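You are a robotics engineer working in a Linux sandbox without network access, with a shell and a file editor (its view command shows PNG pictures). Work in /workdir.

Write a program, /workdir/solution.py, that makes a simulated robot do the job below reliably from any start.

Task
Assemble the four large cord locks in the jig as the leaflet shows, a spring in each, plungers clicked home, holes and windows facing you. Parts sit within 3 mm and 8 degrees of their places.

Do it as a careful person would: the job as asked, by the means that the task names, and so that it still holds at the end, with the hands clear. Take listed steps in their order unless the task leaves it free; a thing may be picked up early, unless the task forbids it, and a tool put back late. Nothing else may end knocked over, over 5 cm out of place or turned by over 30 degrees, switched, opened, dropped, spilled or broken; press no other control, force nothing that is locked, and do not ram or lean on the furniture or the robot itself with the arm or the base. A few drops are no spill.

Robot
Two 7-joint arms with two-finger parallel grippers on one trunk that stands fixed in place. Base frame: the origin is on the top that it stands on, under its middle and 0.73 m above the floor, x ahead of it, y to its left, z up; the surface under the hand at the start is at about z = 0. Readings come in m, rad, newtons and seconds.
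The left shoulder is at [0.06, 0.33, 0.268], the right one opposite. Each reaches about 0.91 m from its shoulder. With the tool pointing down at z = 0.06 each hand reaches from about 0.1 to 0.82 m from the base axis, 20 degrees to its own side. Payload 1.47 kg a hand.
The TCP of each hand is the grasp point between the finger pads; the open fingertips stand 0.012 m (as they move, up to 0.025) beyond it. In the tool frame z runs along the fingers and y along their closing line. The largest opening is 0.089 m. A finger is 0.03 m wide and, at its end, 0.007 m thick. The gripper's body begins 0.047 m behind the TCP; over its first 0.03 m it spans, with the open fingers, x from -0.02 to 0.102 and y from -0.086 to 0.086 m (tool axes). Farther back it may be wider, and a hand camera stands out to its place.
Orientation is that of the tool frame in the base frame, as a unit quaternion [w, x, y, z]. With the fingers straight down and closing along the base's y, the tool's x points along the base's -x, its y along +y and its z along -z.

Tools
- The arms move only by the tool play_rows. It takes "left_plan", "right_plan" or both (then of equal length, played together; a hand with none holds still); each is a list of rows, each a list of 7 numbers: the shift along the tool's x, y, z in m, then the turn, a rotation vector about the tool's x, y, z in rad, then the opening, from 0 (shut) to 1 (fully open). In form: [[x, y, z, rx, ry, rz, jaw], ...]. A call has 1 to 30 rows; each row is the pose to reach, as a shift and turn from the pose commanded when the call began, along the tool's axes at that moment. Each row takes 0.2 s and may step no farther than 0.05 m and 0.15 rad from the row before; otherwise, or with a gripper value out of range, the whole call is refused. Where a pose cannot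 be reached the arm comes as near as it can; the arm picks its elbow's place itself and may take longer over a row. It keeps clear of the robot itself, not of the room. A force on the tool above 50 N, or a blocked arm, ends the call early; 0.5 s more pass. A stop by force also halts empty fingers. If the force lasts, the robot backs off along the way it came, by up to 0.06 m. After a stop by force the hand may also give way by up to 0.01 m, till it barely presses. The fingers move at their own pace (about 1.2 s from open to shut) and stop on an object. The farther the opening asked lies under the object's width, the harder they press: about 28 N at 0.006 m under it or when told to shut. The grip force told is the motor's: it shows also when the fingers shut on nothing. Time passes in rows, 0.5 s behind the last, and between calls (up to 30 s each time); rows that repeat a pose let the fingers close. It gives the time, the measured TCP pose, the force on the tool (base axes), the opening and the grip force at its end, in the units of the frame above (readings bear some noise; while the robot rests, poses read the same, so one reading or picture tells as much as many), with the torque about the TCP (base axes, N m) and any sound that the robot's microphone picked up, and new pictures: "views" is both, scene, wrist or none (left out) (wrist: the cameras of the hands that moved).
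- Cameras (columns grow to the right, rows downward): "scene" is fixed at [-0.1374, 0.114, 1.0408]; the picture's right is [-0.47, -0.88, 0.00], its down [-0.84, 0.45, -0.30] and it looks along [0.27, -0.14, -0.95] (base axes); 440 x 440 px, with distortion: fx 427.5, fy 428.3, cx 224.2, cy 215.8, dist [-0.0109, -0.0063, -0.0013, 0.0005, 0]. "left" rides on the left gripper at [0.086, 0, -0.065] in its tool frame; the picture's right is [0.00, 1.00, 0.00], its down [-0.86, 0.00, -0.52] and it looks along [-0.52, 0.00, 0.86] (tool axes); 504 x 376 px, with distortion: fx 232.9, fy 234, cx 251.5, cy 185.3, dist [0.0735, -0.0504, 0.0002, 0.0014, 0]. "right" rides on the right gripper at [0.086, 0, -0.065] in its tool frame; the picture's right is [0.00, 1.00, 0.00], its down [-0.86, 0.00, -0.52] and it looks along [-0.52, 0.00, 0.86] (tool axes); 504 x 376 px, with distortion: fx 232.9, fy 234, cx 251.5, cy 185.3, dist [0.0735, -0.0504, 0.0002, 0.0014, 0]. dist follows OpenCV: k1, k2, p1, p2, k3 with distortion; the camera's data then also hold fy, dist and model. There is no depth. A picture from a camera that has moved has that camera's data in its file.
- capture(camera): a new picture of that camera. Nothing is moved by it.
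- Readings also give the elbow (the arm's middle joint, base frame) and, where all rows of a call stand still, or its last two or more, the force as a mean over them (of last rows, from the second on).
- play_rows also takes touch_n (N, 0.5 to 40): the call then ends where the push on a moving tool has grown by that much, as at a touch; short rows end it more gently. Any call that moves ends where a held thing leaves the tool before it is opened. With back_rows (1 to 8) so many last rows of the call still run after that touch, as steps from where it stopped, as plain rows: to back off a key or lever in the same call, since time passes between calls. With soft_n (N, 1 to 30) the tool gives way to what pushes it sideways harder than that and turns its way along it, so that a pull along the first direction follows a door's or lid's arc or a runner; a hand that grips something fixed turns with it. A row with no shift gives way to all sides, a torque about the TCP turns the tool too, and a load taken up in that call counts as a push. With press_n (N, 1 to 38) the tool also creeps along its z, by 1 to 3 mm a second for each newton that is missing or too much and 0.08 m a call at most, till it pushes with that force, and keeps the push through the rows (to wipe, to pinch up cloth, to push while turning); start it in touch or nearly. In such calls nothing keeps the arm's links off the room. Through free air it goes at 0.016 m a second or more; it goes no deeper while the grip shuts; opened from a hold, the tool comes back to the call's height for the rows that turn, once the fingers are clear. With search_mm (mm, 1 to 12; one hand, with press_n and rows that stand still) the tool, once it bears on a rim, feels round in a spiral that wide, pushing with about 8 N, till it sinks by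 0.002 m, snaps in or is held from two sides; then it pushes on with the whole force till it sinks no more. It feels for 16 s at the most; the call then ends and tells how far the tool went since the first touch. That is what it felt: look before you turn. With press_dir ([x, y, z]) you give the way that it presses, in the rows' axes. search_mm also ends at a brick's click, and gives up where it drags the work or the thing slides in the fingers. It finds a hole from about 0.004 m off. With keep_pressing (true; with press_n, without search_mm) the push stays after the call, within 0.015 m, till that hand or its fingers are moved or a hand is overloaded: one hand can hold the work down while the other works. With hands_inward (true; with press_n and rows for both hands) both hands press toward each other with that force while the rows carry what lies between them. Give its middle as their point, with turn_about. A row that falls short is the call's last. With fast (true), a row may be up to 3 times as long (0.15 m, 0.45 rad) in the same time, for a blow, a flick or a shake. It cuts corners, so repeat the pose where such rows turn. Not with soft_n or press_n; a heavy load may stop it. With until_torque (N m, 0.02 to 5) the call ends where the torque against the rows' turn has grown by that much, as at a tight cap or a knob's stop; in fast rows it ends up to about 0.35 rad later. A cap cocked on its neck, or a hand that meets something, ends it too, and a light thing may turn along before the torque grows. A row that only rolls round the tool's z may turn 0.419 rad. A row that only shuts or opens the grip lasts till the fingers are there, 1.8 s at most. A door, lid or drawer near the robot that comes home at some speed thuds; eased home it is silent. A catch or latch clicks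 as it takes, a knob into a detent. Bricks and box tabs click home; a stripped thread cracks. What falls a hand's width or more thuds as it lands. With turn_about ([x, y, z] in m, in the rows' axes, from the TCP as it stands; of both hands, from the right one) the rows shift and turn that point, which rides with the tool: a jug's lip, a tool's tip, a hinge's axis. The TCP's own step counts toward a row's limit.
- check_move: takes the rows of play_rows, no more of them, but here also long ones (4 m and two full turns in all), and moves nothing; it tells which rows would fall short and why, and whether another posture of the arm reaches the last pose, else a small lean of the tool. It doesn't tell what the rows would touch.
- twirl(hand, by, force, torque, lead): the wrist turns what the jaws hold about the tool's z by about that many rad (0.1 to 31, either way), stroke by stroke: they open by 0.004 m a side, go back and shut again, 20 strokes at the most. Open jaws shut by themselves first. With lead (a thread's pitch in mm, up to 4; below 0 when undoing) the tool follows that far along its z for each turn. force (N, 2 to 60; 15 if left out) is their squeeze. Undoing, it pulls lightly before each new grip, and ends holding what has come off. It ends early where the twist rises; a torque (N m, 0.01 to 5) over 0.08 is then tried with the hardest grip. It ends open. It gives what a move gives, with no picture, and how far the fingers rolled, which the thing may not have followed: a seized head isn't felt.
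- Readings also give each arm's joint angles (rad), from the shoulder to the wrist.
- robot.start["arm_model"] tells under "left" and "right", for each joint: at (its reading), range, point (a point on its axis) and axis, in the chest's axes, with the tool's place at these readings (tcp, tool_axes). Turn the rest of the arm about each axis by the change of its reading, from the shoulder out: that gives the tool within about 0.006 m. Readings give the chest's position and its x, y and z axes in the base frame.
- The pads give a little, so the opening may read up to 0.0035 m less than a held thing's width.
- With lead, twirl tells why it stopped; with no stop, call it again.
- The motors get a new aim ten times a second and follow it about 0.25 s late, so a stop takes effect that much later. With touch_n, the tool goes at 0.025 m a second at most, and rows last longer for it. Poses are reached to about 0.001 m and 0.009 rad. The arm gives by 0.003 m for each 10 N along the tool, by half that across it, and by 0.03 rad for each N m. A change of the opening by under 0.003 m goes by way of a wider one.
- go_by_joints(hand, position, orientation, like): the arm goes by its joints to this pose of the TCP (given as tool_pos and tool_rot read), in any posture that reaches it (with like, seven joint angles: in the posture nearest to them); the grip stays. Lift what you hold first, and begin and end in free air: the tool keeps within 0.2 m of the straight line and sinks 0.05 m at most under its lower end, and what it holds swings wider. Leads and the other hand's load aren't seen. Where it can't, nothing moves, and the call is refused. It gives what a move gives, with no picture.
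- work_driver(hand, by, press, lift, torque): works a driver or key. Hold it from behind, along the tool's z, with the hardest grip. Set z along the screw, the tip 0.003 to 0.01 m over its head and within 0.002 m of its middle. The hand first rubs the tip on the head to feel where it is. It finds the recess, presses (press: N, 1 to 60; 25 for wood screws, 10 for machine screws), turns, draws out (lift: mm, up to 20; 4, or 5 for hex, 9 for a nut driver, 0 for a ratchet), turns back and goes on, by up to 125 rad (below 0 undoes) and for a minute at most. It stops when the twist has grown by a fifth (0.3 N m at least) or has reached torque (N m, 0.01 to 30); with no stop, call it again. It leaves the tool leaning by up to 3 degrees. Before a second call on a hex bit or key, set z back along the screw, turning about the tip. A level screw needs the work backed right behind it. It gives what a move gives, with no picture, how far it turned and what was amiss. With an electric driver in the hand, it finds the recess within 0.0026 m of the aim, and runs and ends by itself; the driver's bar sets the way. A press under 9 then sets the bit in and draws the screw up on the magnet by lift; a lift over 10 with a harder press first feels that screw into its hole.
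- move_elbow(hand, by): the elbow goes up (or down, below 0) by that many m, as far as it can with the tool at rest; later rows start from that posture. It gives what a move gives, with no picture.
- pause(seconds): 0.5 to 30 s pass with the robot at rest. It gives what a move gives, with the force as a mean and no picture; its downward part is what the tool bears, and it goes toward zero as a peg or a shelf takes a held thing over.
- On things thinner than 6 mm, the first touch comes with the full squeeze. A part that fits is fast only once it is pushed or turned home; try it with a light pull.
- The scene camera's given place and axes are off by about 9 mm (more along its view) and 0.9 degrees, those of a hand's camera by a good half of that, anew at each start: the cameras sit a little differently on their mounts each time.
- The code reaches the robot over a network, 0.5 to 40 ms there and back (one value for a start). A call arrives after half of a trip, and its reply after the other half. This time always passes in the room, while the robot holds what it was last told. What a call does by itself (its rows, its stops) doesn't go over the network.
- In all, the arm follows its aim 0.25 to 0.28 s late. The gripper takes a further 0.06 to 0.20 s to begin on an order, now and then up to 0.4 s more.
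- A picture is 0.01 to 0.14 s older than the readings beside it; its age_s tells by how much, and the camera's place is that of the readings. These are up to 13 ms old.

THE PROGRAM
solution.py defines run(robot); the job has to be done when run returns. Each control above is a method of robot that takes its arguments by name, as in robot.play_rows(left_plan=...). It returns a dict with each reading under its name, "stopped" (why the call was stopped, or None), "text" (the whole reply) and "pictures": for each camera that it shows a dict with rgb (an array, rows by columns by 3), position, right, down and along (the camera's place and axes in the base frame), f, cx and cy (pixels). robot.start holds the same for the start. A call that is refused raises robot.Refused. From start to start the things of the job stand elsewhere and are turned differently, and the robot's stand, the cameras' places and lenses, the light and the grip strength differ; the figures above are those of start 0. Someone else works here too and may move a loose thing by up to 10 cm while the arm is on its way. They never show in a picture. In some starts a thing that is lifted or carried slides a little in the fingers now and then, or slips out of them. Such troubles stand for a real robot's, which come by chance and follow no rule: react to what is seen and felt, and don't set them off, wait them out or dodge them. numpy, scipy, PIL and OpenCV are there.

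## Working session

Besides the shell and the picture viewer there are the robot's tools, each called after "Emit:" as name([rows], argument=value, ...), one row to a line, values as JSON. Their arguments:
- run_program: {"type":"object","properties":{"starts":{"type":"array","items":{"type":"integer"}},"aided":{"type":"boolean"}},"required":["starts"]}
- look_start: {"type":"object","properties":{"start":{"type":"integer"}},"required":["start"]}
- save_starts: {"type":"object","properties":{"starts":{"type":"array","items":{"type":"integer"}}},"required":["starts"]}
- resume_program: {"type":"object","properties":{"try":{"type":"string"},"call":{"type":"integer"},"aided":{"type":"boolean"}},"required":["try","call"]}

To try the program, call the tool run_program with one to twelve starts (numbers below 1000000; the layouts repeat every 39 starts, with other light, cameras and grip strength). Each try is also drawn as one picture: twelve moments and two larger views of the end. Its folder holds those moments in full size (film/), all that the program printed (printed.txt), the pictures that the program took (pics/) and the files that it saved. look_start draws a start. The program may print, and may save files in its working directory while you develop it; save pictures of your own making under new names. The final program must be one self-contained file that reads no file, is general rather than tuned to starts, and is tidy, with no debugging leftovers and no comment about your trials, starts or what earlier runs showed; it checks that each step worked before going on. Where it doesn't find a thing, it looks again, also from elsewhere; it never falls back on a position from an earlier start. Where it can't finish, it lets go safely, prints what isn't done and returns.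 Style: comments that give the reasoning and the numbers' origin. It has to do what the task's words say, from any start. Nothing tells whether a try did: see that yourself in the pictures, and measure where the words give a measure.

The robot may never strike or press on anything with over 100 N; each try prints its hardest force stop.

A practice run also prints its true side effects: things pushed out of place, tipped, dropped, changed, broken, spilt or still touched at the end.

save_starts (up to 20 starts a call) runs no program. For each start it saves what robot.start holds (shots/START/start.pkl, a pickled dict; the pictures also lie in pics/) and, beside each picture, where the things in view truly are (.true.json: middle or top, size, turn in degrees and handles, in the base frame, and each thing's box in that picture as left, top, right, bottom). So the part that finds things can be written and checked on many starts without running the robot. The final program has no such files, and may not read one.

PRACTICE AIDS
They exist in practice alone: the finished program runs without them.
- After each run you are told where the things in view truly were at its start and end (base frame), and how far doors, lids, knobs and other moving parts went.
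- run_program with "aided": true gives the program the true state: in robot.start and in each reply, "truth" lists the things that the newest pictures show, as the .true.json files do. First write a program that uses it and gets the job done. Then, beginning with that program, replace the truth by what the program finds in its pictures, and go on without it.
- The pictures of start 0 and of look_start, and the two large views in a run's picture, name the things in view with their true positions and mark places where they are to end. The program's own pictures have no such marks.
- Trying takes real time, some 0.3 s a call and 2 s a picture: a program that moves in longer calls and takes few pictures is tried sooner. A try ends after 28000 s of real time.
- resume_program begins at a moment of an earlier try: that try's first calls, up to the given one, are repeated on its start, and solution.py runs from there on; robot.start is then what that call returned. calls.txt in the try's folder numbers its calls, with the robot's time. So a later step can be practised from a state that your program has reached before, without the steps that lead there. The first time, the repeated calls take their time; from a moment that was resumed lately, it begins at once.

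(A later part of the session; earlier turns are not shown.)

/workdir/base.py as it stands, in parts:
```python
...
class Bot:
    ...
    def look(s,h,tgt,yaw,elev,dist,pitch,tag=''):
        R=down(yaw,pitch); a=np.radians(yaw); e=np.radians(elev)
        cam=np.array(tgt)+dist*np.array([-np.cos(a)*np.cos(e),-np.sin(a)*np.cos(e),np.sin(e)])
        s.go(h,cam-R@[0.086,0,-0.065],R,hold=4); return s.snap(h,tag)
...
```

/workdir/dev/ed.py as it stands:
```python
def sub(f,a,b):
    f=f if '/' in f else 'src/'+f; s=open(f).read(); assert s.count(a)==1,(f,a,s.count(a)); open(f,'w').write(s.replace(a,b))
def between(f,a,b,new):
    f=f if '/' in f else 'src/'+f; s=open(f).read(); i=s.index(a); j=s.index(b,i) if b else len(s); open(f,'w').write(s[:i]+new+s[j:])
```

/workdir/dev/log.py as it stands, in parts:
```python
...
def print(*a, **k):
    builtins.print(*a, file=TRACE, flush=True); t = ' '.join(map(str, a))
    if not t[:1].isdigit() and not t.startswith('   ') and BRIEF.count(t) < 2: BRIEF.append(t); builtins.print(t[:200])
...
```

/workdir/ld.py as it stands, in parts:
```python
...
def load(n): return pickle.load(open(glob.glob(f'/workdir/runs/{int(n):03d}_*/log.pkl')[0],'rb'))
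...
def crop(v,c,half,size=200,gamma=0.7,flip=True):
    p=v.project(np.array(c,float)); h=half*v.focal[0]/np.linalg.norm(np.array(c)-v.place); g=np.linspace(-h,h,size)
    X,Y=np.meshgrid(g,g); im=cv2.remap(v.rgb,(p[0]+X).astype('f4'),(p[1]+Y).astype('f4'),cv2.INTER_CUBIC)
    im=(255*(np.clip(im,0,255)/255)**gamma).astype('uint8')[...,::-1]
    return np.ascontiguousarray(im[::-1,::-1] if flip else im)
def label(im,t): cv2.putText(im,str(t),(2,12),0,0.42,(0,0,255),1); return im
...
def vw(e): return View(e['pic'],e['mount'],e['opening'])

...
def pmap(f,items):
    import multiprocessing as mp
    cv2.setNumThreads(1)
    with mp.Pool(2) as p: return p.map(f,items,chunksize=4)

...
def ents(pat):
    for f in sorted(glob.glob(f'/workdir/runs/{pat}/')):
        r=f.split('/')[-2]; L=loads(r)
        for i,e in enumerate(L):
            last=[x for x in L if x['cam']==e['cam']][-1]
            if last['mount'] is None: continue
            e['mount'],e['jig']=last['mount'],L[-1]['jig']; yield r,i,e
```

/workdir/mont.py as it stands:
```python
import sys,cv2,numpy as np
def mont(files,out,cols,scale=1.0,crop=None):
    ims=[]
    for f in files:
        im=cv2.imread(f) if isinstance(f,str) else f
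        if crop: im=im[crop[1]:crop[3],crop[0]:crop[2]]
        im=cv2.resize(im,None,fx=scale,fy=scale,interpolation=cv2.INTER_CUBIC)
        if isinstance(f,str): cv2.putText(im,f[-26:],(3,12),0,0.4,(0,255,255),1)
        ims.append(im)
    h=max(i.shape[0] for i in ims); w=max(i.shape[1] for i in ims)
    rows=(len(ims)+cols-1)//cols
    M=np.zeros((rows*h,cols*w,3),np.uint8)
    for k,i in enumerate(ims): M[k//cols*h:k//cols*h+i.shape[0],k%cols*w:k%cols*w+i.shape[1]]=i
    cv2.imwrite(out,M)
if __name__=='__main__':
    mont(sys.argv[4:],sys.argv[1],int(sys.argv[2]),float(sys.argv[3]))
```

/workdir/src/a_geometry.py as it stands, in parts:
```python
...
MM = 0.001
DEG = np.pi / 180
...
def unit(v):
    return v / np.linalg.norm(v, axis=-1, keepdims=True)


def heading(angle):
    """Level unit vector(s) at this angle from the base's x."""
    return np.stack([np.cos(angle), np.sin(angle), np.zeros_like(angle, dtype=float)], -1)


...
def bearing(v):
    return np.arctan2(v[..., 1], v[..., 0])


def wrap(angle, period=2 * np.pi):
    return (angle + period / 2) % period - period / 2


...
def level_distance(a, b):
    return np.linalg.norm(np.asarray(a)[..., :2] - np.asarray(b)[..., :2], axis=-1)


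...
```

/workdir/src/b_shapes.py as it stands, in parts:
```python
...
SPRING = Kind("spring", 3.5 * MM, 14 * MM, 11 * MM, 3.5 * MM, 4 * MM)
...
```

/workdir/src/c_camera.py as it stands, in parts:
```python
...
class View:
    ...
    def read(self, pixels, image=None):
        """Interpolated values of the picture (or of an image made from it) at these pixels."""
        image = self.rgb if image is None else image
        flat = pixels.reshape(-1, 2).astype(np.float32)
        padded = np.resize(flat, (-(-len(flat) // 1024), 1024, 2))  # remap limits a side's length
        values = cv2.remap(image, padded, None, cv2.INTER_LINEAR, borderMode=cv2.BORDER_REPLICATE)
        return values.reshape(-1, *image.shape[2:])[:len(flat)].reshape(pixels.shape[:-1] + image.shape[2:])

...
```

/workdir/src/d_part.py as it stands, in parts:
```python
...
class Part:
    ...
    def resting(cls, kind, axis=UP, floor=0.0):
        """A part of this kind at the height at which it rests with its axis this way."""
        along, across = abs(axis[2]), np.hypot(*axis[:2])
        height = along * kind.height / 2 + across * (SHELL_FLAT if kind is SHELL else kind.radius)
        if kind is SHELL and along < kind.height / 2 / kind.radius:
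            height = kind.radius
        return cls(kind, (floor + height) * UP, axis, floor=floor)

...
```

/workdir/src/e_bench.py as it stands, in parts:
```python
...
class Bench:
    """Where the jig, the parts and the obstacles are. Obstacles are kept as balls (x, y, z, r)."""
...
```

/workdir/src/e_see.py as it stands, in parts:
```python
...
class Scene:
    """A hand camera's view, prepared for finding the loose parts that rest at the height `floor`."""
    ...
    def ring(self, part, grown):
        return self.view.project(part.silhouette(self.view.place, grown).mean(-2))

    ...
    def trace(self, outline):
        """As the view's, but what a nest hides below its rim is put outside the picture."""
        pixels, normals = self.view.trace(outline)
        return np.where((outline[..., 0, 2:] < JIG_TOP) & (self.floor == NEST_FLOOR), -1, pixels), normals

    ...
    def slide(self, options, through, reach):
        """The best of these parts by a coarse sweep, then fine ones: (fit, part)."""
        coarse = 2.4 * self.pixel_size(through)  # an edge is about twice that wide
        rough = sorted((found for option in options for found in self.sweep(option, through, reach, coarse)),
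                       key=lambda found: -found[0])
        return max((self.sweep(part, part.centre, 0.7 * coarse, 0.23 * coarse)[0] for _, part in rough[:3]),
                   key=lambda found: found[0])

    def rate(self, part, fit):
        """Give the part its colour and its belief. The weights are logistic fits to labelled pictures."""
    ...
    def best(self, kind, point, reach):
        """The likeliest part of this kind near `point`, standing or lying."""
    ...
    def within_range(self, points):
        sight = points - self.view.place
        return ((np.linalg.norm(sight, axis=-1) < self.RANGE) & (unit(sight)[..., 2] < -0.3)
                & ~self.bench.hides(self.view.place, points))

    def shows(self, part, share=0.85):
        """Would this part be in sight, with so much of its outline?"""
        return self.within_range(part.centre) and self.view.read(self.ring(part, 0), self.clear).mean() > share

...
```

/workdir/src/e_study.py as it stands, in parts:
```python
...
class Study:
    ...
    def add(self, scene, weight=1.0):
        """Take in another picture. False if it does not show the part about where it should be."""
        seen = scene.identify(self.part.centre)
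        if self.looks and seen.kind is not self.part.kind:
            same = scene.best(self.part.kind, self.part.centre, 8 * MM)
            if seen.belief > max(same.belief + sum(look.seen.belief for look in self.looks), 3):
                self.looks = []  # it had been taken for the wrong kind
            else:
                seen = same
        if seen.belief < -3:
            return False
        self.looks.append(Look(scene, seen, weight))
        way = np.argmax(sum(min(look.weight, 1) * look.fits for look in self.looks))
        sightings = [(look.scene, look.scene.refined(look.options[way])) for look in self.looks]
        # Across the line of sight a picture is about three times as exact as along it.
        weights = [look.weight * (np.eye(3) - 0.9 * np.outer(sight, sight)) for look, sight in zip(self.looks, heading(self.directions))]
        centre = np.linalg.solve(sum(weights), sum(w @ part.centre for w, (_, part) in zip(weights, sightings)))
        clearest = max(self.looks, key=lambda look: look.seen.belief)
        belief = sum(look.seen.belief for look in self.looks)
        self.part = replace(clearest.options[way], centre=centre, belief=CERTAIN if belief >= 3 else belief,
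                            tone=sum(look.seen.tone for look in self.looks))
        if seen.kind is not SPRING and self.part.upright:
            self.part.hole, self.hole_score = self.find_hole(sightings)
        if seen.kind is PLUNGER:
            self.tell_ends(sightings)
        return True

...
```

```bash
cd /workdir; python ev.py 024_start60 | grep -n "stsp" | cut -c1-900 | head; cat > n5.py <<'E'
from ld import *
D=pickle.load(open('lying.pkl','rb'))
def terms(sc,part,fit):
    view=sc.view
    inner=np.concatenate([sc.ring(part,-share*part.kind.radius) for share in (0.2,0.4,0.6)]); outer=sc.ring(part,5*MM)
    inner,outer=(p[view.read(p,sc.clear)>0.5] for p in (inner,outer))
    if min(len(inner)/3,len(outer))<10: return None
    body,ground=view.read(inner,view.logs),view.read(outer,view.logs); red,green,blue=np.median(body,axis=0)
    odd=np.percentile(view.read(inner,sc.odd),25); off=abs(red-green-0.55*(green-blue))
    stripes=np.log(np.percentile(view.read(inner,sc.grain),30)/np.percentile(view.read(outer,sc.grain),70))
    redder=np.clip(red-green-np.percentile(ground[:,0]-ground[:,1],20),-.08,.08)
    return np.array([5.4*fit,1.7*stripes,-55*redder,green-np.median(ground[:,1]),-5*off,27*odd])
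def f(k):
    r,i,e,t=D[k]; v=vw(e); b=Bench(*e['jig']); sc=Scene(v,b); c=np.array(t['centre']); c[2]=.0035
    if not sc.within_range(c) or np.linalg.norm(v.place-c)>0.2: return None
    lying=[Part.resting(SPRING,a) for a in heading(np.arange(0,180,11.25)*DEG)]
    fit,p=sc.slide(lying,c,1*MM)
    if not sc.shows(p): return None
    q=sc.best(SPRING,c,7*MM); d=c-v.place
    T=terms(sc,p,fit)
    return f"{r[1:]} #{i} d{np.linalg.norm(d)*1000:.0f} el{-np.arcsin(unit(d)[2])/DEG:.0f} rel{wrap(bearing(d)/DEG-t['yaw'],180):.0f} | ax{wrap(bearing(p.axis)/DEG-t['yaw'],180):.0f} b{sc.rate(p,fit).belief:.1f} {T.round(1)} | best b{q.belief:.1f} off{level_distance(q.centre,c)*1000:.1f} {'U' if q.upright else round(wrap(bearing(q.axis)/DEG-t['yaw'],180))}"
R=pmap(f,range(len(D)))
print('\n'.join(x for x in R if x))
E
timeout 570 python n5.py
```

```text
5: c besh(264.9,244.6)b7.5 c stsp(301.8,289.7)b-0.9T c stsp(303.,292.9)b1.0T c stsp(302.4,294.9)b-0.1T c stsp(301.9,296.1)b0.0T c stsp(304.9,295.4)b-1.2T c stsp(317.5,135.5)b6.2 c stsp(317.2,135.5)b5.2 stsp(318.1,135.6)b6.3 103:GRIP(l317,137,32,-180,0 o 0.0068 g 5.6) 108:DO(l268,396,63,-180,-0)
6: c stsp(373.9,507.6)b6.6 c c stsp(374.6,507.9)b6.6 stsp(375.3,508.2)b5.7 122:GRIP(l374,509,32,-150,6 o 0.0071 g 4.6) 127:DO(l265,346,63,-180,6)
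7: c stsp(298.,84.8)b6.3 c stsp(297.1,84.)b5.3 stsp(299.5,83.9)b3.9 140:GRIP(l300,84,32,-180,6 o 0.0065 g 4.5) 145:DO(l268,293,63,-180,6)
8: sl*3 c stsp(303.4,293.)b2.0T c c stsp(303.2,293.2)b1.7T sl*9 stsp(305.,291.9)b-1.1T 189:GRIP(l314,293,25,180,-0 o 0.0067 g 7.2) 195:DOWN(l354,205,26,-150,-0)
9: c stsp(345.3,199.8)b6.9T c c stsp(345.2,199.3)b5.7T stsp(348.2,201.2)b5.8T 206:GRIP(l358,208,25,-150,0 o 0.0065 g 5.2) 211:DOWN(l362,185,30,-100,-72)
10: U U c stsp(365.3,198.1)b7.3 c stsp(365.9,197.9)b8.0 stsp(365.5,198.2)b5.8 225:GRIP(l363,198,32,-160,0 o 0.0068 g 4.9) 230:DO(l261,244,62,-180,0)
17_start44 #46 d100 el36 rel-77 | ax-89 b9.0 [ 8.1  4.1  1.7 -0.4 -0.   6.1] | best b9.8 off1.4 -89
17_start44 #47 d101 el35 rel2 | ax-89 b7.8 [ 7.9  4.2  1.5 -0.4 -0.   5.3] | best b7.9 off1.7 -89
17_start44 #48 d102 el35 rel-16 | ax-89 b7.8 [ 7.9  4.   1.5 -0.4 -0.   5.3] | best b8.6 off1.5 -89
17_start44 #49 d100 el36 rel82 | ax-89 b8.7 [ 7.9  3.8  2.  -0.4 -0.   6.2] | best b9.3 off1.8 -89
17_start44 #50 d100 el35 rel-77 | ax-89 b8.7 [ 7.6  3.7  1.9 -0.4 -0.   6.2] | best b8.0 off1.7 -89
17_start44 #51 d101 el35 rel3 | ax-89 b9.1 [ 8.1  4.2  2.1 -0.3 -0.1  5. ] | best b9.2 off1.8 -89
17_start44 #52 d102 el35 rel-15 | ax-89 b8.2 [ 8.4  4.2  1.9 -0.5 -0.1  5.7] | best b8.1 off1.5 -89
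17_start44 #53 d100 el35 rel82 | ax-89 b8.5 [ 8.3  3.7  1.8 -0.4 -0.   6.3] | best b8.4 off1.4 -89
17_start44 #54 d99 el36 rel-76 | ax-89 b9.0 [ 8.   3.8  2.6 -0.5 -0.1  6.3] | best b8.9 off1.6 -89
17_start44 #55 d101 el35 rel3 | ax-89 b7.7 [ 7.6  4.4  1.7 -0.4 -0.   4.8] | best b7.8 off1.5 -89
18_start42 #28 d92 el36 rel-85 | ax84 b7.6 [ 7.4  4.1  1.1 -0.5 -0.   7.1] | best b7.2 off0.6 -84
18_start42 #29 d91 el35 rel-22 | ax84 b8.9 [ 9.1  3.7  2.2 -0.5 -0.1  6. ] | best b8.3 off1.1 -84
18_start42 #30 d92 el35 rel41 | ax-84 b8.5 [ 7.6  4.3  1.3 -0.3 -0.1  5.4] | best b7.5 off1.0 -84
18_start42 #31 d120 el66 rel-75 | ax-84 b5.7 [ 7.3  3.1  1.3 -0.4 -0.1  4.5] | best b6.1 off0.3 -84
18_start42 #44 d151 el18 rel-66 | ax84 b7.9 [ 9.2  3.5  1.4 -0.5 -0.1  6.9] | best b7.5 off0.8 -84
18_start42 #48 d86 el34 rel84 | ax87 b7.7 [ 8.8  4.3  4.4 -0.5 -0.2  8.3] | best b5.3 off0.4 -82
18_start42 #49 d90 el31 rel-33 | ax87 b7.7 [10.2  4.   4.4 -0.4 -0.1  6.7] | best b5.5 off1.0 -82
18_start42 #50 d91 el31 rel28 | ax87 b8.6 [ 9.8  4.1  4.3 -0.4 -0.1  7.6] | best b9.1 off1.2 -82
18_start42 #51 d115 el65 rel88 | ax87 b6.0 [ 8.5  3.6  4.4 -0.3 -0.3  5.9] | best b6.6 off0.5 U
18_start46 #22 d97 el33 rel-16 | ax-87 b9.4 [ 9.4  4.6  2.2 -0.6 -0.1  6.7] | best b8.8 off1.5 -87
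18_start46 #23 d97 el32 rel47 | ax-87 b9.0 [ 8.3  4.7  2.  -0.6 -0.1  7.2] | best b9.7 off1.5 -87
18_start46 #24 d97 el32 rel-70 | ax-87 b9.9 [ 8.6  4.6  1.9 -0.5 -0.1  7.3] | best b10.0 off1.1 -87
18_start46 #25 d126 el65 rel-8 | ax-87 b11.0 [10.2  4.7  1.7 -0.4 -0.1  5.2] | best b11.1 off1.6 -87
18_start46 #46 d97 el34 rel-87 | ax90 b7.9 [ 8.9  4.2 -0.5 -0.5 -0.1  8.2] | best b0.7 off7.8 U
18_start46 #47 d97 el33 rel-24 | ax90 b5.0 [ 8.4  3.9 -2.7 -0.5 -0.1  7.1] | best b4.1 off1.0 78
18_start46 #51 d185 el56 rel-58 | ax90 b5.0 [ 8.9  3.2 -0.7 -0.5 -0.   5.9] | best b5.2 off1.8 78
18_start46 #53 d147 el21 rel-63 | ax90 b6.1 [ 9.7  3.7 -4.  -0.4 -0.1  7.7] | best b4.4 off1.5 78
18_start46 #54 d136 el23 rel56 | ax90 b9.7 [ 9.4  4.5  0.2 -0.4 -0.   7. ] | best b9.5 off2.1 78
18_start46 #55 d160 el19 rel89 | ax90 b10.9 [ 9.4  4.4  0.5 -0.6 -0.  10.1] | best b10.2 off2.1 78
18_start46 #56 d160 el45 rel-64 | ax90 b6.6 [ 8.6  3.1 -0.  -0.4 -0.2  6.6] | best b6.1 off0.8 78
18_start46 #57 d96 el32 rel-47 | ax-87 b10.9 [ 8.8  4.7  2.5 -0.4 -0.1  6.4] | best b9.9 off1.3 -87
18_start46 #64 d121 el72 rel5 | ax-87 b9.1 [ 8.7  5.   1.8 -0.5 -0.1  5.9] | best b8.8 off1.2 -87
18_start48 #27 d152 el33 rel6 | ax86 b6.2 [ 8.2  3.   1.2 -0.2 -0.   4.7] | best b5.1 off2.2 74
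18_start48 #28 d188 el41 rel52 | ax86 b6.9 [ 9.1  3.   0.9 -0.4 -0.   5.3] | best b6.2 off1.6 -83
18_start49 #9 d176 el18 rel63 | ax-83 b4.0 [ 6.9  0.5  2.9 -0.4 -0.1  5.2] | best b4.2 off2.6 -83
18_start49 #18 d78 el45 rel76 | ax86 b2.1 [ 4.8  2.5  1.9 -0.5 -0.   5.6] | best b0.6 off1.4 -83
18_start49 #18 d103 el32 rel90 | ax89 b8.3 [ 8.2  3.3  2.  -0.4 -0.   5.3] | best b8.5 off0.7 89
18_start49 #19 d157 el46 rel11 | ax86 b-0.6 [ 4.5  0.   1.4 -0.3 -0.   3.8] | best b-3.9 off3.3 U
18_start49 #19 d149 el49 rel25 | ax89 b2.7 [ 5.8  2.6  1.6 -0.2 -0.   3.8] | best b2.6 off1.0 89
18_start49 #20 d184 el38 rel40 | ax-83 b-0.3 [ 4.8 -0.1  1.2 -0.4 -0.   4.7] | best b-inf off11.8 30
18_start49 #21 d176 el40 rel84 | ax86 b2.2 [ 5.5 -0.4  2.6 -0.4 -0.   5.4] | best b2.1 off1.2 -83
18_start49 #22 d168 el44 rel89 | ax86 b2.1 [ 5.6  1.2  1.9 -0.4 -0.1  4.9] | best b1.7 off4.8 U
18_start49 #22 d193 el37 rel-89 | ax89 b8.0 [ 7.5  2.9  2.4 -0.3 -0.1  4.9] | best b7.9 off0.2 89
18_start49 #27 d119 el82 rel-79 | ax-83 b1.8 [ 3.8  2.1  1.7 -0.4 -0.   5.1] | best b4.8 off4.7 U
18_start49 #37 d99 el33 rel-63 | ax89 b7.2 [ 8.4  2.6  2.2 -0.5 -0.   5.9] | best b6.6 off0.7 89
18_start49 #38 d142 el42 rel26 | ax-83 b2.6 [ 5.8  1.1  2.3 -0.4 -0.1  4. ] | best b2.5 off1.6 -83
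18_start49 #38 d141 el42 rel40 | ax89 b3.7 [ 6.6  2.3  0.2 -0.3 -0.1  4.7] | best b3.5 off0.7 89
18_start49 #43 d166 el69 rel16 | ax89 b5.8 [ 6.4  3.2  2.4 -0.3 -0.1  3.8] | best b5.2 off0.9 89
18_start52 #40 d98 el33 rel-64 | ax86 b7.5 [ 7.8  4.4  1.1 -0.5 -0.1  7. ] | best b7.4 off0.5 -82
18_start52 #41 d98 el32 rel-0 | ax86 b7.5 [ 7.6  3.4  2.8 -0.4 -0.3  5.4] | best b5.5 off0.9 -82
18_start52 #42 d99 el33 rel62 | ax86 b10.4 [ 9.   4.3  1.6 -0.5 -0.2  7.5] | best b9.3 off0.8 -82
18_start52 #43 d129 el64 rel-56 | ax86 b6.1 [ 8.   3.8  1.4 -0.5 -0.1  5.3] | best b6.0 off1.3 -82
18_start52 #48 d133 el60 rel73 | ax86 b6.6 [ 9.2  3.6  1.4 -0.5 -0.1  5.4] | best b6.2 off0.7 -82
24_start60 #6 d135 el60 rel20 | ax-77 b-0.1 [ 4.2  1.3  1.3 -0.2 -0.1  4.3] | best b-3.1 off8.2 U
24_start60 #10 d131 el57 rel2 | ax-77 b0.8 [ 4.   1.8  1.5 -0.4 -0.1  4.6] | best b-2.8 off4.1 47
24_start60 #14 d120 el65 rel-41 | ax-88 b2.7 [ 4.   2.   2.2 -0.3 -0.2  4.7] | best b1.5 off1.2 -88
24_start60 #22 d130 el64 rel-84 | ax-88 b2.8 [ 4.9  2.2  1.7 -0.3 -0.2  4.2] | best b2.8 off1.8 -88
24_start60 #24 d90 el36 rel46 | ax-20 b0.8 [ 3.8  1.9  3.3 -0.5 -0.2  4.2] | best b-0.8 off3.3 -66
24_start60 #25 d119 el40 rel-47 | ax-88 b1.1 [ 4.   1.7  1.4 -0.3 -0.1  4.5] | best b0.6 off1.4 -88
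24_start60 #26 d92 el36 rel40 | ax81 b0.3 [ 4.3  2.5  1.1 -0.5 -0.1  4.3] | best b-0.2 off1.7 -88
24_start60 #27 d137 el34 rel-20 | ax-88 b0.5 [ 4.   2.   1.4 -0.4 -0.1  4.3] | best b-0.8 off3.2 -88
24_start60 #32 d169 el50 rel24 | ax-77 b3.6 [ 6.   2.9  1.5 -0.4 -0.2  4.3] | best b-2.4 off3.5 47
24_start60 #37 d141 el60 rel2 | ax-77 b2.9 [ 5.4  2.1  1.7 -0.4 -0.1  4.3] | best b-0.1 off1.9 -66
24_start60 #42 d131 el67 rel-43 | ax-77 b1.2 [ 3.9  1.2  2.2 -0.3 -0.2  4.2] | best b1.4 off1.8 -88
24_start60 #47 d94 el36 rel44 | ax-88 b1.5 [ 4.3  2.6  2.3 -0.5 -0.1  4.7] | best b2.2 off1.9 -88
24_start60 #48 d92 el36 rel-47 | ax-88 b1.6 [ 3.9  2.1  1.4 -0.4 -0.1  4.9] | best b2.1 off1.0 -88
24_start60 #58 d143 el50 rel-44 | ax81 b-1.0 [ 3.1  1.4  1.6 -0.2 -0.2  3.5] | best b-3.1 off7.0 47
24_start60 #59 d92 el36 rel-63 | ax-86 b7.1 [ 7.6  3.6  1.2 -0.5 -0.1  6.6] | best b7.4 off1.4 82
24_start60 #60 d91 el37 rel16 | ax-86 b6.2 [ 7.1  3.1  1.7 -0.4 -0.1  5.6] | best b6.0 off1.6 82
24_start60 #61 d147 el49 rel89 | ax-86 b5.3 [ 7.1  2.8  0.9 -0.4 -0.   5. ] | best b6.4 off4.3 U
24_start70 #46 d171 el48 rel-62 | ax-87 b12.0 [ 8.4  4.   4.4 -0.4 -0.3  7.2] | best b12.4 off1.4 82
24_start70 #60 d111 el35 rel-54 | ax-87 b11.1 [ 8.8  3.8  3.1 -0.5 -0.1  7.5] | best b8.2 off1.5 82
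24_start70 #61 d111 el35 rel55 | ax-87 b11.0 [ 8.2  3.9  3.2 -0.4 -0.1  6.4] | best b11.1 off0.8 82
24_start70 #62 d156 el49 rel85 | ax-87 b14.3 [ 8.3  4.3  4.4 -0.3 -0.2  7.6] | best b13.7 off3.8 U
24_start70 #63 d111 el35 rel-75 | ax-89 b15.3 [ 8.7  4.3  4.4 -0.4 -0.1  8.5] | best b15.2 off0.4 -89
24_start70 #64 d139 el67 rel13 | ax-89 b12.2 [ 8.5  3.2  4.1 -0.3 -0.3  7. ] | best b12.3 off0.6 -89
24_start70 #65 d158 el49 rel65 | ax-89 b13.8 [ 8.7  3.8  4.4 -0.3 -0.2  6.8] | best b13.8 off0.4 -89
24_start70 #66 d125 el30 rel79 | ax-90 b8.1 [ 9.   3.4 -0.8 -0.5 -0.1  8.4] | best b1.2 off0.7 79
24_start70 #78 d187 el43 rel-39 | ax-90 b6.0 [ 8.8  0.8  1.4 -0.4 -0.3  5.8] | best b1.8 off2.3 -78
24_start70 #88 d109 el35 rel-11 | ax-90 b0.3 [ 7.4  3.7 -4.4 -0.5 -0.4  6.7] | best b0.3 off0.9 79
24_start70 #89 d110 el34 rel78 | ax-90 b10.8 [ 9.4  3.4  0.5 -0.5 -0.1  9.3] | best b1.3 off0.4 79
24_start70 #99 d165 el51 rel87 | ax-90 b10.7 [ 8.5  1.9  4.4 -0.4 -0.2  6.9] | best b10.1 off4.1 U
29_start138 #6 d142 el60 rel11 | ax-43 b-0.9 [ 3.6  1.9  0.2 -0.4 -0.1  4.1] | best b-1.2 off1.5 2
29_start138 #11 d141 el54 rel-1 | ax-77 b1.2 [ 4.3  1.4  1.6 -0.3 -0.3  4.1] | best b0.4 off1.7 -66
29_start138 #18 d130 el62 rel-39 | ax-77 b2.1 [ 4.1  1.6  2.1 -0.3 -0.3  4.4] | best b0.8 off1.2 -88
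29_start138 #20 d89 el49 rel29 | ax-77 b1.7 [ 3.6  1.8  1.7 -0.3 -0.3  4.7] | best b-3.0 off4.2 47
29_start138 #25 d141 el61 rel-83 | ax-88 b0.8 [ 3.7  1.2  1.9 -0.3 -0.3  4.1] | best b1.8 off1.1 U
29_start138 #30 d180 el49 rel21 | ax-43 b-0.9 [ 4.4  1.3  0.8 -0.4 -0.2  3.2] | best b-2.8 off4.6 47
29_start138 #35 d151 el57 rel-0 | ax-77 b0.3 [ 4.5  1.7  0.5 -0.2 -0.2  4.2] | best b-0.0 off1.8 -66
29_start138 #40 d141 el66 rel-38 | ax-20 b-0.9 [ 4.1  0.1  1.4 -0.3 -0.3  3.7] | best b-1.2 off0.9 -20
29_start138 #42 d101 el32 rel-53 | ax-88 b1.2 [ 3.   1.6  2.2 -0.3 -0.2  4.5] | best b-0.9 off5.6 -88
29_start138 #43 d104 el31 rel43 | ax-66 b-0.5 [ 5.4  1.2  1.4 -0.6 -0.2  4.8] | best b-0.3 off2.5 -66
29_start138 #44 d145 el32 rel-77 | ax58 b0.0 [ 3.5  0.8  2.1 -0.3 -0.3  3.7] | best b-0.7 off2.9 70
29_start138 #45 d142 el33 rel14 | ax-43 b-1.6 [ 3.6  1.2  0.5 -0.4 -0.1  3.8] | best b-2.0 off7.3 47
29_start138 #46 d147 el32 rel71 | ax-88 b0.6 [ 4.2  1.5  1.9 -0.4 -0.2  4.2] | best b-1.6 off5.2 -43
29_start138 #47 d144 el33 rel-19 | ax-88 b1.7 [ 4.1  1.4  2.1 -0.3 -0.4  4.2] | best b1.6 off1.3 -88
29_start138 #60 d170 el18 rel19 | ax81 b2.2 [ 5.8  1.6  1.6 -0.4 -0.2  3.9] | best b-1.4 off6.0 70
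29_start138 #61 d187 el25 rel11 | ax81 b0.3 [ 4.4  1.3  1.3 -0.3 -0.2  3.4] | best b-1.6 off7.5 -66
29_start138 #67 d160 el20 rel64 | ax-32 b1.5 [ 5.5  1.7  0.4 -0.4 -0.2  5.2] | best b1.6 off2.9 -66
29_start138 #70 d148 el22 rel72 | ax-54 b1.2 [ 5.3  2.   1.1 -0.5 -0.2  4.7] | best b1.4 off3.0 -66
29_start138 #74 d103 el31 rel46 | ax-66 b-0.2 [ 4.7  1.7  1.7 -0.5 -0.2  4.5] | best b0.0 off1.9 -66
29_start138 #75 d127 el38 rel-43 | ax-88 b2.6 [ 4.1  1.8  2.6 -0.3 -0.3  4.2] | best b2.3 off1.2 -88
29_start138 #76 d103 el32 rel40 | ax-43 b-2.3 [ 3.6  1.2  0.9 -0.4 -0.2  3.7] | best b-2.1 off1.8 -43
29_start138 #77 d145 el33 rel-68 | ax81 b-2.3 [ 3.4  0.5  1.5 -0.3 -0.2  2.9] | best b-1.5 off5.1 70
29_start138 #78 d147 el32 rel11 | ax47 b-1.3 [ 3.7  1.4  0.5 -0.4 -0.2  4.1] | best b-1.2 off3.6 70
29_start138 #84 d177 el76 rel44 | ax36 b-3.0 [ 2.8  0.4  0.4 -0.3 -0.1  3.6] | best b-3.2 off2.9 U
29_start138 #112 d167 el19 rel57 | ax-43 b-0.4 [ 5.6  1.2  0.1 -0.5 -0.1  4.5] | best b-0.2 off4.8 -43
29_start138 #127 d109 el32 rel-58 | ax-88 b0.8 [ 4.6  1.5  2.4 -0.5 -0.3  4.4] | best b0.4 off1.1 -88
29_start138 #128 d166 el20 rel89 | ax-66 b1.1 [ 4.8  1.5  1.9 -0.4 -0.3  4.6] | best b0.2 off2.2 -66
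29_start138 #133 d148 el34 rel-42 | ax2 b-1.2 [ 3.5  0.9  1.2 -0.3 -0.2  3.3] | best b-0.2 off6.2 70
29_start138 #134 d108 el31 rel46 | ax-88 b-0.5 [ 4.1  1.8  1.4 -0.5 -0.1  4.3] | best b-0.7 off3.9 -88
29_start138 #135 d146 el34 rel-71 | ax-88 b-0.4 [ 3.9  1.1  1.3 -0.3 -0.2  3.3] | best b-0.4 off0.9 -88
29_start138 #136 d167 el44 rel20 | ax-54 b1.1 [ 5.1  2.   1.5 -0.4 -0.3  3.9] | best b0.7 off1.1 -66
29_start138 #137 d146 el34 rel83 | ax-88 b2.2 [ 4.8  1.6  2.  -0.3 -0.2  3.8] | best b0.5 off6.3 U
29_start138 #138 d166 el44 rel-6 | ax81 b-0.5 [ 4.3  1.4  1.1 -0.2 -0.3  4.1] | best b-0.6 off3.3 47
29_start138 #152 d163 el73 rel35 | ax70 b-0.3 [ 3.7  1.4  1.3 -0.3 -0.1  3.5] | best b-5.9 off5.6 U
29_start138 #180 d112 el30 rel-77 | ax-88 b0.4 [ 3.9  0.9  2.1 -0.3 -0.3  4. ] | best b0.6 off1.3 -88
29_start138 #183 d163 el20 rel84 | ax-54 b-0.2 [ 4.7  1.5  0.9 -0.4 -0.2  4.1] | best b-1.7 off2.1 -66
29_start138 #184 d169 el20 rel-90 | ax-88 b2.1 [ 5.4  1.8  2.  -0.5 -0.2  5.2] | best b2.2 off0.9 -88
29_start138 #185 d106 el48 rel14 | ax-77 b2.5 [ 4.1  2.   1.9 -0.3 -0.3  4.6] | best b-5.3 off3.7 U
29_start138 #201 d189 el18 rel66 | ax-32 b1.5 [ 6.1  1.3  0.5 -0.4 -0.1  4.6] | best b1.4 off2.6 -43
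29_start138 #202 d185 el40 rel-88 | ax-88 b0.7 [ 4.4  1.1  1.6 -0.3 -0.3  3.9] | best b0.1 off3.0 U
29_start138 #205 d151 el52 rel40 | ax-32 b-3.3 [ 4.5  1.1  2.7 -0.8 -0.2  4.7] | best b1.7 off1.7 U
29_start138 #207 d177 el55 rel14 | ax-66 b-0.5 [ 4.3  1.5  0.3 -0.3 -0.2  3.6] | best b-0.3 off1.5 -66
29_start138 #208 d166 el30 rel31 | ax-88 b2.3 [ 5.   2.2  1.9 -0.4 -0.3  4.2] | best b2.1 off4.6 -88
29_start138 #211 d166 el46 rel-64 | ax-88 b-0.2 [ 3.5  2.1  1.4 -0.4 -0.3  3.7] | best b-0.3 off2.2 -88
29_start138 #212 d174 el43 rel-9 | ax47 b-2.2 [ 4.4  2.3  0.  -0.5 -0.2  4.2] | best b-2.4 off2.7 47
29_start138 #213 d132 el66 rel24 | ax81 b0.6 [ 4.3  2.2  1.4 -0.2 -0.2  3.9] | best b0.6 off1.6 -88
29_start138 #214 d170 el42 rel16 | ax-88 b2.8 [ 5.1  2.3  1.8 -0.3 -0.3  3.8] | best b2.3 off1.4 -88
29_start138 #215 d151 el63 rel-13 | ax-77 b3.4 [ 5.2  2.5  1.2 -0.3 -0.2  4.5] | best b2.3 off0.9 -88
29_start138 #216 d125 el40 rel25 | ax-43 b-0.9 [ 3.9  1.7  1.3 -0.4 -0.3  3.9] | best b-0.2 off3.1 -43
29_start140 #61 d189 el55 rel13 | ax89 b3.1 [ 6.7  1.8  1.2 -0.4 -0.   3.8] | best b3.0 off1.7 78
29_start140 #71 d100 el32 rel-51 | ax89 b6.6 [ 7.8  3.   0.9 -0.4 -0.   6.2] | best b5.4 off1.1 78
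29_start140 #72 d130 el64 rel38 | ax89 b3.8 [ 6.9  2.1  1.2 -0.3 -0.   3.8] | best b2.5 off0.0 -80
29_start140 #73 d158 el49 rel89 | ax89 b1.0 [ 6.9  0.5  0.7 -0.4 -0.   4.3] | best b0.7 off3.6 U
```

```bash
cd /workdir; cat > n6.py <<'E'
import glob,re,numpy as np
# studies whose looks had no true part nearby
for f in sorted(glob.glob('runs/02[2-9]*/trace.txt')):
    L=open(f).read().splitlines(); truth=None; seq=[]; out=[]
    for l in L:
        m=re.match(r'     #(\d+) (.*)',l)
        if m: truth=[(k,np.array(eval(c))) for k,c in re.findall(r'(shell|spring|plunger) (\[[^]]*\])',m[2])]; idx=m[1]
        if ' add ' in l:
            if 'NOT' in l:
                if seq: out.append(seq+['NO'])
                seq=[]; continue
            m=re.search(r'seen (\w+) (\w+) \[ *(\S+) +(\S+).*?\] b(\S+)',l); c=np.array([float(m[3]),float(m[4])])/1000
            real=any(np.linalg.norm(t[:2]-c)<0.009 and k==m[2] for k,t in truth)
            if real or (seq and np.linalg.norm(c-last)>0.02):
                if seq: out.append(seq)
                seq=[]
            if not real: seq.append(f'{m[2][:2]}{m[5]}' if seq else f'#{idx}({m[3][:3]},{m[4][:4]}){m[2][:2]}{m[5]}'); last=c
    out=[' '.join(s) for s in out if len([x for x in s if x!='NO'])>1]
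    if out: print(f[5:-10],' | '.join(out)[:400])
E
python n6.py; grep "add seen steel" runs/029_start138/trace.txt | grep -- "-> steel spring \[ *\(29\|30\).... *\(28\|29\|30\)" | sed 's/.*-> steel spring//; s/hs.*//' | tr -s ' ' | tr '\n' '|'
```

```text
029_start137 #55(329,243.)sp-0.3 sp-1.0 NO
 [306.5 288.7 3.5] b-0.7 axis[-0.64 0.77 0. ] | [301.4 290.5 3.5] b-1.1 axis[-0.94 0.34 0. ] | [301.5 288.9 3.5] b-1.8 axis[-0.64 0.77 0. ] | [300.3 290. 3.5] b-3.5 axis[-0.64 0.77 0. ] | [301.3 290.5 3.5] b-4.3 axis[-0.64 0.77 0. ] | [300.7 292.1 3.5] b-3.0 axis[-0.64 0.77 0. ] | [301.4 291.3 3.5] b-0.4 axis[-0.94 0.34 0. ] | [301.3 294.2 3.5] b2.0 axis[-0.77 0.64 0. ] | [301.6 294.2 3.5] b-0.4 axis[-0.77 0.64 0. ] | [301.7 294.3 3.5] b-2.7 axis[-0.77 0.64 0. ] | [301.7 294.3 3.5] b-3.9 axis[-0.77 0.64 0. ] | [301.1 293.7 3.5] b-5.6 axis[-0.5 0.87 0. ] | [301.2 299. 3.5] b-0.5 axis[-0.64 0.77 0. ] | [300.6 298.8 3.5] b-0.8 axis[-0.64 0.77 0. ] | [300.2 297.3 3.5] b-1.4 axis[-0.64 0.77 0. ] | [301.8 296.3 3.5] b-2.1 axis[-0.64 0.77 0. ] | [301.8 296.1 3.5] b-0.9 axis[-0.64 0.77 0. ] | [302.2 295.4 3.5] b-1.5 axis[-0.64 0.77 0. ] |
```

```bash
cd /workdir; python - <<'E'
import sys; sys.path.insert(0,'dev')
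from ed import *
sub('e_study.py','''        belief = sum(look.seen.belief for look in self.looks)
''','''        belief = sum(look.seen.belief + 2 for look in self.looks) - 2  # each has the odds against any one spot, about 7 to 1
''')
E
echo ---126; python ev.py 029_start126 | tail -14 | cut -c1-700; grep -n "SPRING 4\|does not enter" -B3 runs/029_start126/trace.txt | cut -c1-230 | head -40
```

```text
---126
 besh(314.3,243.7)b11.9 stsp(420.3,62.5)b5.2 stsp(420.3,62.5)b6.7 stsp(419.6,62.8)b6.9 227:GRIP(l420,63,33,140,0 o 0.0067 g 4.6) 231:DO(l314,194,76,-180,-0)
 stsp(421.,13.1)b7.3 stsp(420.3,13.3)b3.7 stsp(420.2,13.)b5.0 244:GRIP(l421,13,33,150,-0 o 0.0068 g 24.0) 248:DO(l313,145,76,-180,0)
 256:The spring in shell 4 leans; rocking the shell.
 besh(313.8,143.4)b11.9 besh(314.4,143.1)b10.3 263:GRIP(l314,144,49,-131,0 o 0.0275 g 13.1) 275:DO(l314,143,50,-130,-0)
 besh(313.7,143.6)b12.5 278:The beige shell in nest 4 is turned by -5 degrees; turning it back.
 besh(314.5,143.5)b8.5 282:GRIP(l314,145,49,175,-0 o 0.0267 g 10.7) 284:DO(l314,145,49,-180,-0)
 besh(313.2,144.5)b11.4 blpl(464.8,288.1)b13.0 blpl(465.3,288.)b10.7 blpl(465.6,288.4)b9.8 blpl(465.4,288.9)b10.7 blpl(465.6,288.7)b11.0 blpl(465.5,288.9)b10.0 309:GRIP(l466,289,38,12,0 o 0.0144 g 10.2) 'snap' 317:DO(l314,295,66,-144,-0)
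 X bepl(202.4,349.4)b10.6 bepl(204.3,348.5)b9.7 bepl(202.7,350.9)b6.6 bepl(204.3,351.5)b7.2 bepl(202.5,350.)b7.9 bepl(204.8,349.1)b7.2 bepl(202.5,348.5)b10.3 339:GRIP(l212,354,35,-147,25 o 0.0144 g 11.0) 344:DOWN(l302,422,35,-157,25)
 bepl(293.7,417.1)b11.7 bepl(292.3,417.9)b11.8 bepl(293.2,418.5)b11.4 bepl(293.4,418.8)b7.5 bepl(293.9,418.)b7.7 362:GRIP(l294,418,37,-140,-0 o 0.014 g 11.6) 'snap' 370:DO(l313,243,63,-169,-0)
 blpl(379.5,-77.3)b8.6 blpl(380.,-76.3)b7.8 blpl(382.1,-75.9)b13.5 blpl(381.,-78.5)b12.1 blpl(381.7,-78.4)b11.5 blpl(381.7,-77.)b11.9 389:GRIP(l382,-77,37,-103,-0 o 0.0139 g 10.8) 'snap' 396:DO(l316,196,64,-169,-0)
 bepl(480.4,-84.4)b7.8 bepl(479.5,-81.4)b10.9 bepl(480.2,-82.5)b9.3 bepl(479.3,-83.7)b6.2 bepl(479.7,-83.4)b9.2 bepl(479.7,-84.)b7.7 416:GRIP(l478,-84,37,-126,-0 o 0.0142 g 10.9) 421:Setback: the plunger does not enter shell 4.
 426:DOWN(l232,138,38,-158,0)
 bepl(232.1,138.8)b10.7 bepl(234.7,140.3)b13.2 bepl(233.7,139.4)b7.5 bepl(233.7,137.4)b11.3 bepl(233.9,137.9)b8.7 443:GRIP(l234,139,37,-158,0 o 0.0139 g 11.2) 'snap' 450:DO(l315,144,64,-168,0)
 P
324-249 [601+0.8] do/attempt/take_turn/put_spring/let_go/lift t578 l 6 [313.8 144.2  81.2] [-179.9    0.1] o 0.0149 g 0.1 F [-0.3, 0.7, 0.1] 
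325-251 [602+2.4] do/attempt/take_turn/check_spring/inspect/play t581 l 13 [242.3 144.6  59.2] [179.8 -11.9] o 0.0149 g 0.0 F [-0.6, 0.1, -0.5] 
326-     #76 shell [0.316, 0.144, 0.026] y89 t0; spring [0.316, 0.144, 0.024] y-77 t0 
327:SPRING 4 leans [0]
328-253 [605+3.4] do/attempt/take_turn/check_spring/inspect/play t586 l 24 [279.   83.7  58.3] [-120.1  -12. ] o 0.0149 g 0.1 F [-0.1, 0.1, -0.2] 
329-     #77 shell [0.316, 0.144, 0.026] y89 t0; spring [0.316, 0.144, 0.024] y-77 t0 
330:SPRING 4 leans [0]
331-255 [609+1.9] do/attempt/take_turn/check_spring/inspect/play t590 l 16 [280.8 176.6  81.3] [158.8  -4.2] o 0.0149 g 0.0 F [1.0, -1.3, 0.2] 
332-256 [611+2.5] do/attempt/take_turn/check_spring/inspect/play t594 l 15 [271.6 219.3  55.3] [120.2   0. ] o 0.0149 g 0.0 F [0.2, -0.6, 0.2] 
333-     #78 shell [0.316, 0.144, 0.026] y89 t0; spring [0.316, 0.144, 0.024] y-77 t0 
334:SPRING 4 leans [0]
--
371-       add seen beige shell [313.2 144.5  26. ] b11.4 -> beige shell [312.8 144.4  26. ] b50.0 y-89.8 hs0.76 es0.00
372-289 [671+3.0] do/attempt/take_turn/check_spring/inspect/play t660 l 22 [244.  144.8  59.5] [-180.  -12.] o 0.0154 g 0.1 F [0.6, 0.3, -0.2] 
373-     #85 shell [0.315, 0.145, 0.026] y-90 t0; spring [0.315, 0.145, 0.024] y-78 t0 
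374:SPRING 4 leans [0]
375-291 [674+3.3] do/attempt/take_turn/check_spring/inspect/play t665 l 24 [278.1  83.8  60.4] [-120.1  -12.1] o 0.0154 g 0.2 F [0.8, 0.8, -0.2] 
376-     #86 shell [0.315, 0.145, 0.026] y-90 t0; spring [0.315, 0.145, 0.024] y-78 t0 
377:SPRING 4 leans [0]
--
543-     #124 shell [0.315, 0.145, 0.026] y-90 t0 tool[ 5.6  1.3 51.7]; spring [0.315, 0.145, 0.024] y-78 t0 tool[ 5.6  1.3 53.7]; plunger [0.312, 0.146, 0.05] y-90 t0 tool[ 2.9 -0.4 27.7] held[ 2.2  0.  28. ]
544-420 [971+1.6] do/attempt/take_turn/put_plunger/feel_for/straight t971 l 2 [310.2 145.6  74.3] [-167.8   -0.1] o 0.0142 g 10.9 F [0.4, 0.4, -0.2] {'stopped': 'stopped in row 2 (left hand): the force on the tool changed by as mu
545-421 [972+1.3] do/attempt/take_turn/put_plunger/feel_for/straight t972 l 2 [310.5 146.   74.2] [-167.8   -0.1] o 0.0142 g 11.1 F [-0.4, -0.4, 0.1] {'stopped': 'stopped in row 2 (left hand): the force on the tool changed by as m
546:Setback: the plunger does not enter shell 4.
```

```bash
cd /workdir; echo ---127; python ev.py 029_start127 | grep -n "Setback" | cut -c1-900;  grep -n "not where it was" -B9 runs/029_start127/trace.txt | cut -c1-230 | head -40; echo ---140;  python ev.py 029_start140 | head -8 | cut -c1-600; echo ---122; grep -n "not where it was" -B7 runs/029_start122/trace.txt | cut -c1-230
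```

```text
---127
11: NO NO stsp(227.3,82.8)b4.5 stsp(225.2,83.3)b-0.6 stsp(231.1,87.3)b0.0T 249:Setback: the steel spring is not where it was.
12: stsp(227.4,82.9)b2.7 stsp(226.7,83.1)b-1.0 stsp(227.7,82.5)b2.0 NO 273:Setback: the steel spring is not where it was.
323-       update_map blpl12 bepl-2 blpl17 bepl16 blpl3 bepl15 stsp6
324-       add seen steel spring [227.3  82.8   7. ] b4.5 -> steel spring [227.1  82.5   7. ] b50.0 hs0.00 es0.00
325-246 [620+3.1] do/attempt/take_turn/fetch/find/study/go_close/play t600 l 25 [226.   80.2  82.5] [109.5  16.7] o 0.0374 g 0.1 F [0.0, 0.4, -1.0] 
326-247 [623+3.5] do/attempt/take_turn/fetch/find/study/go_close/play t606 l 25 [225.7  82.1  55.4] [-7.2  0.1] o 0.0374 g 0.1 F [0.0, 0.2, 0.1] 
327-     #78 spring [0.227, 0.083, 0.007] y63 t0 
328-       add seen steel spring [225.2  83.3   7. ] b-0.6 -> steel spring [227.1  83.    7. ] b50.0 hs0.00 es0.00
329-249 [628+1.8] do/attempt/take_turn/fetch/pick/grip/hover/play t609 l 7 [215.2  82.5  55.7] [-0.  -0.1] o 0.0151 g 0.1 F [0.6, -0.5, -1.0] 
330-     #79 spring [0.227, 0.083, 0.007] y63 t0 
331-       add seen steel spring [231.1  87.3   3.5] b0.0 axis[0.38 0.92 0.  ] -> steel spring [227.8  86.6   3.5] b50.0 axis[0.17 0.98 0.  ] hs0.00 es0.00
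332:Setback: the steel spring is not where it was.
--
360-269 [669+3.6] do/attempt/take_turn/fetch/find/study/go_close/play t652 l 28 [234.9  87.7  60.1] [31.  24.9] o 0.0375 g 0.0 F [-0.1, 0.4, 0.0] 
361-     #88 spring [0.227, 0.083, 0.007] y63 t0 
362-       add seen steel spring [226.7  83.1   7. ] b-1.0 -> steel spring [227.3  83.2   7. ] b1.7 hs0.00 es0.00
363-271 [675+3.5] do/attempt/take_turn/fetch/find/study/go_close/play t658 l 24 [225.2 110.6  60. ] [93.1 37.8] o 0.0375 g 0.0 F [0.6, 0.2, 0.5] 
364-     #89 spring [0.227, 0.083, 0.007] y63 t0 
365-       add seen steel spring [227.7  82.5   7. ] b2.0 -> steel spring [227.5  83.    7. ] b50.0 hs0.00 es0.00
366-273 [681+3.9] do/attempt/take_turn/fetch/pick/grip/hover/play t666 l 29 [217.3  82.7  56.9] [0.6 0. ] o 0.0153 g 0.0 F [0.1, 0.8, 0.4] 
367-     #90 spring [0.227, 0.083, 0.007] y63 t0 
368-       add NOT SEEN
369:Setback: the steel spring is not where it was.
---140
P blsh(219.3,445.3)b12.6 blsh(217.1,447.7)b8.3 blsh(218.4,447.2)b13.0 20:GRIP(l222,448,32,-175,6 o 0.0269 g 12.8) 26:DO(l318,445,51,-179,6)
 blsh(315.2,444.6)b15.8 besh(455.8,379.1)b11.4 besh(456.7,379.7)b13.2 35:GRIP(l458,381,32,-17,-0 o 0.0276 g 15.6) 41:DO(l315,395,50,169,-0)
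 besh(314.3,394.9)b11.7 blsh(271.5,457.6)b12.9 51:GRIP(l267,458,32,180,0 o 0.0279 g 12.9) 57:DO(l311,342,49,-144,-0)
 blsh(313.8,344.6)b11.9 60:The black shell in nest 3 is turned by -49 degrees; turning it back.
 blsh(315.4,344.8)b13.7 64:GRIP(l317,346,49,131,0 o 0.0272 g 13.2) 66:DO(l316,346,49,180,-0)
 blsh(315.1,345.6)b14.4 blsh(313.6,346.4)b10.5 besh(423.5,599.9)b8.9 besh(423.5,600.8)b11.4 83:GRIP(l424,602,32,-161,0 o 0.0273 g 13.1) 88:DO(l316,295,49,180,0)
 besh(314.7,295.1)b8.6 stsp(253.3,353.2)b8.2 stsp(252.7,353.4)b7.7 stsp(253.,353.3)b6.3 99:GRIP(l256,353,32,160,6 o 0.0067 g 8.3) 103:DO(l319,445,75,-180,6)
 stsp(475.7,436.3)b5.6 stsp(476.1,436.7)b7.4 stsp(476.,436.7)b6.0 116:GRIP(l477,436,31,-110,0 o 0.0068 g 25.9) 120:DO(l316,395,74,-180,0)
---122
307-244 [604+1.9] do/attempt/take_turn/check_spring/rock/study_shell/study/go_close/play t570 l 16 [263.2  20.8  80.7] [44.1 23.8] o 0.058 g 0.1 F [0.8, -0.4, 0.6] 
308-245 [606+3.2] do/attempt/take_turn/check_spring/rock/study_shell/study/go_close/play t573 l 16 [296.7  -6.3  72.2] [ 0.6 38.1] o 0.058 g 0.0 F [-0.2, -0.3, 0.6] 
309-     #66 spring [0.265, -0.005, 0.026] y-39 t45; shell [0.265, -0.005, 0.026] y-90 t0 
310-       add seen beige shell [264.3  -4.8  26. ] b7.3 -> beige shell [265.2  -4.8  26. ] b50.0 y89.9 hs0.73 es0.00
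311-247 [610+3.9] do/attempt/take_turn/check_spring/rock/pick/grip/hover/play t579 l 20 [266.5  -7.3  79.2] [60.  -0.4] o 0.0362 g 0.1 F [-0.5, -0.4, 0.3] 
312-     #67 spring [0.265, -0.005, 0.026] y-39 t45; shell [0.265, -0.005, 0.026] y-90 t0 
313-       add seen beige shell [264.2  -2.7  26. ] b5.6 -> beige shell [269.3  -4.   26. ] b50.0 y89.9 hs0.73 es0.00
314:Setback: the beige shell is not where it was.
```

```bash
cd /workdir; cat > n7.py <<'E'
# crops: RUN:index:x:y:z:half ...
from ld import *
ims=[]; cache={}
for a in sys.argv[1:]:
    r,i,x,y,z,h=a.split(':')
    if r not in cache: cache[r]={j:e for _,j,e in ents(r)}
    for j in i.split(','): ims.append(label(crop(vw(cache[r][int(j)]),[float(x),float(y),float(z)],float(h),240),r[-3:]+' #'+j))
while len(ims)%5: ims.append(0*ims[0])
cv2.imwrite('v/a.png',np.vstack([np.hstack(ims[i:i+5]) for i in range(0,len(ims),5)]))
E
grep -n "SPRING 4" -B1 runs/029_start126/trace.txt | grep -o "#[0-9]*" | tr '\n' ' '; grep -n "spring 4" -B1 runs/029_start126/trace.txt | cut -c1-150; grep -n "^5[01] \|^4[0-9] " -A3 runs/029_start140/trace.txt | cut -c1-200 | tail -14
python n7.py 029_start126:76,77,78,85,86:0.3155:0.1445:0.031:0.016 029_start127:77,78,79,88,90:0.227:0.083:0.007:0.025 029_start122:66,67:0.265:-0.005:0.026:0.03 029_start126:87:0.3155:0.1445:0.031:0.016
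```

```text
#76 #77 #78 #85 #86 380-     #87 shell [0.315, 0.145, 0.026] y-90 t0; spring [0.315, 0.145, 0.024] y-78 t0 
381:      spring 4 upright [0]
--
553-     #125 shell [0.315, 0.144, 0.026] y86 t0; spring [0.315, 0.144, 0.023] y-83 t0 
554:      spring 4 upright [0]
55:45 [139+3.2] do/attempt/take_turn/check_shell/study_shell/study/go_close/play t113 l 16 [283.4 394.8  71.7] [180.   38.1] o 0.0581 g 0.1 F [-0.9, -0.1, -0.6] 
56-     #12 shell [0.316, 0.396, 0.026] y89 t0 
57-       add seen beige shell [314.3 394.9  26. ] b11.7 -> beige shell [313.7 394.7  26. ] b50.0 y89.3 hs0.77 es0.00
58:47 [143+4.6] do/attempt/take_turn/fetch/find/study/go_close/play t119 l 27 [274.7 485.5  57.7] [90.2 37.9] o 0.0581 g 0.0 F [-0.1, 0.3, -0.5] 
59-     #13 shell [0.273, 0.455, 0.011] y9 t0 
60-       update_map blpl0 bepl11 bepl6 stsp10 stsp9 stsp0 blpl-1 blsh14 stsp-1 bepl-3
61-       add seen black shell [271.5 457.6  11. ] b12.9 -> black shell [271.6 457.4  11. ] b50.0 y53.5 hs0.65 es0.00
62:49 [151+3.5] do/attempt/take_turn/fetch/pick/grip/hover/play t127 l 28 [267.  458.4  55. ] [179.9   0. ] o 0.0359 g 0.0 F [-0.4, -0.4, 0.2] 
63-     #14 shell [0.273, 0.455, 0.011] y9 t0 
64:50 [154+1.1] do/attempt/take_turn/fetch/pick/grip/feel_for/straight t129 l 5 [266.8 457.8  31.5] [179.9   0. ] o 0.0359 g 0.0 F [-0.4, -0.1, -0.3] 
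65:51 [156+0.8] do/attempt/take_turn/fetch/pick/grip/set_jaw t130 l 1 [266.7 457.8  31.6] [179.9   0. ] o 0.0279 g 12.9 F [0.4, 0.1, 0.7] 
66-52 [156+1.7] do/attempt/take_turn/fetch/pick/lift t132 l 8 [266.4 458.   92.5] [179.9   0. ] o 0.0279 g 13.4 F [0.0, 0.3, -0.7] 
67-53 [158+1.2] do/attempt/take_turn/put_shell/bring_over/raise_elbow move_elbow  [[-0.0525, 0.2773, 0.5372], [0.0265, -0.3622, 0.5595]] t: 133.4 left_tool_pos: [0.2663, 0.4579, 0.0923] left_tool_rot:
68-55 [159+4.1] do/attempt/take_turn/put_shell/bring_over/play t137 l 16 [310.5 341.9  61.3] [-143.6   -0.2] o 0.0279 g 12.1 F [-0.1, 0.0, -0.6] 
```

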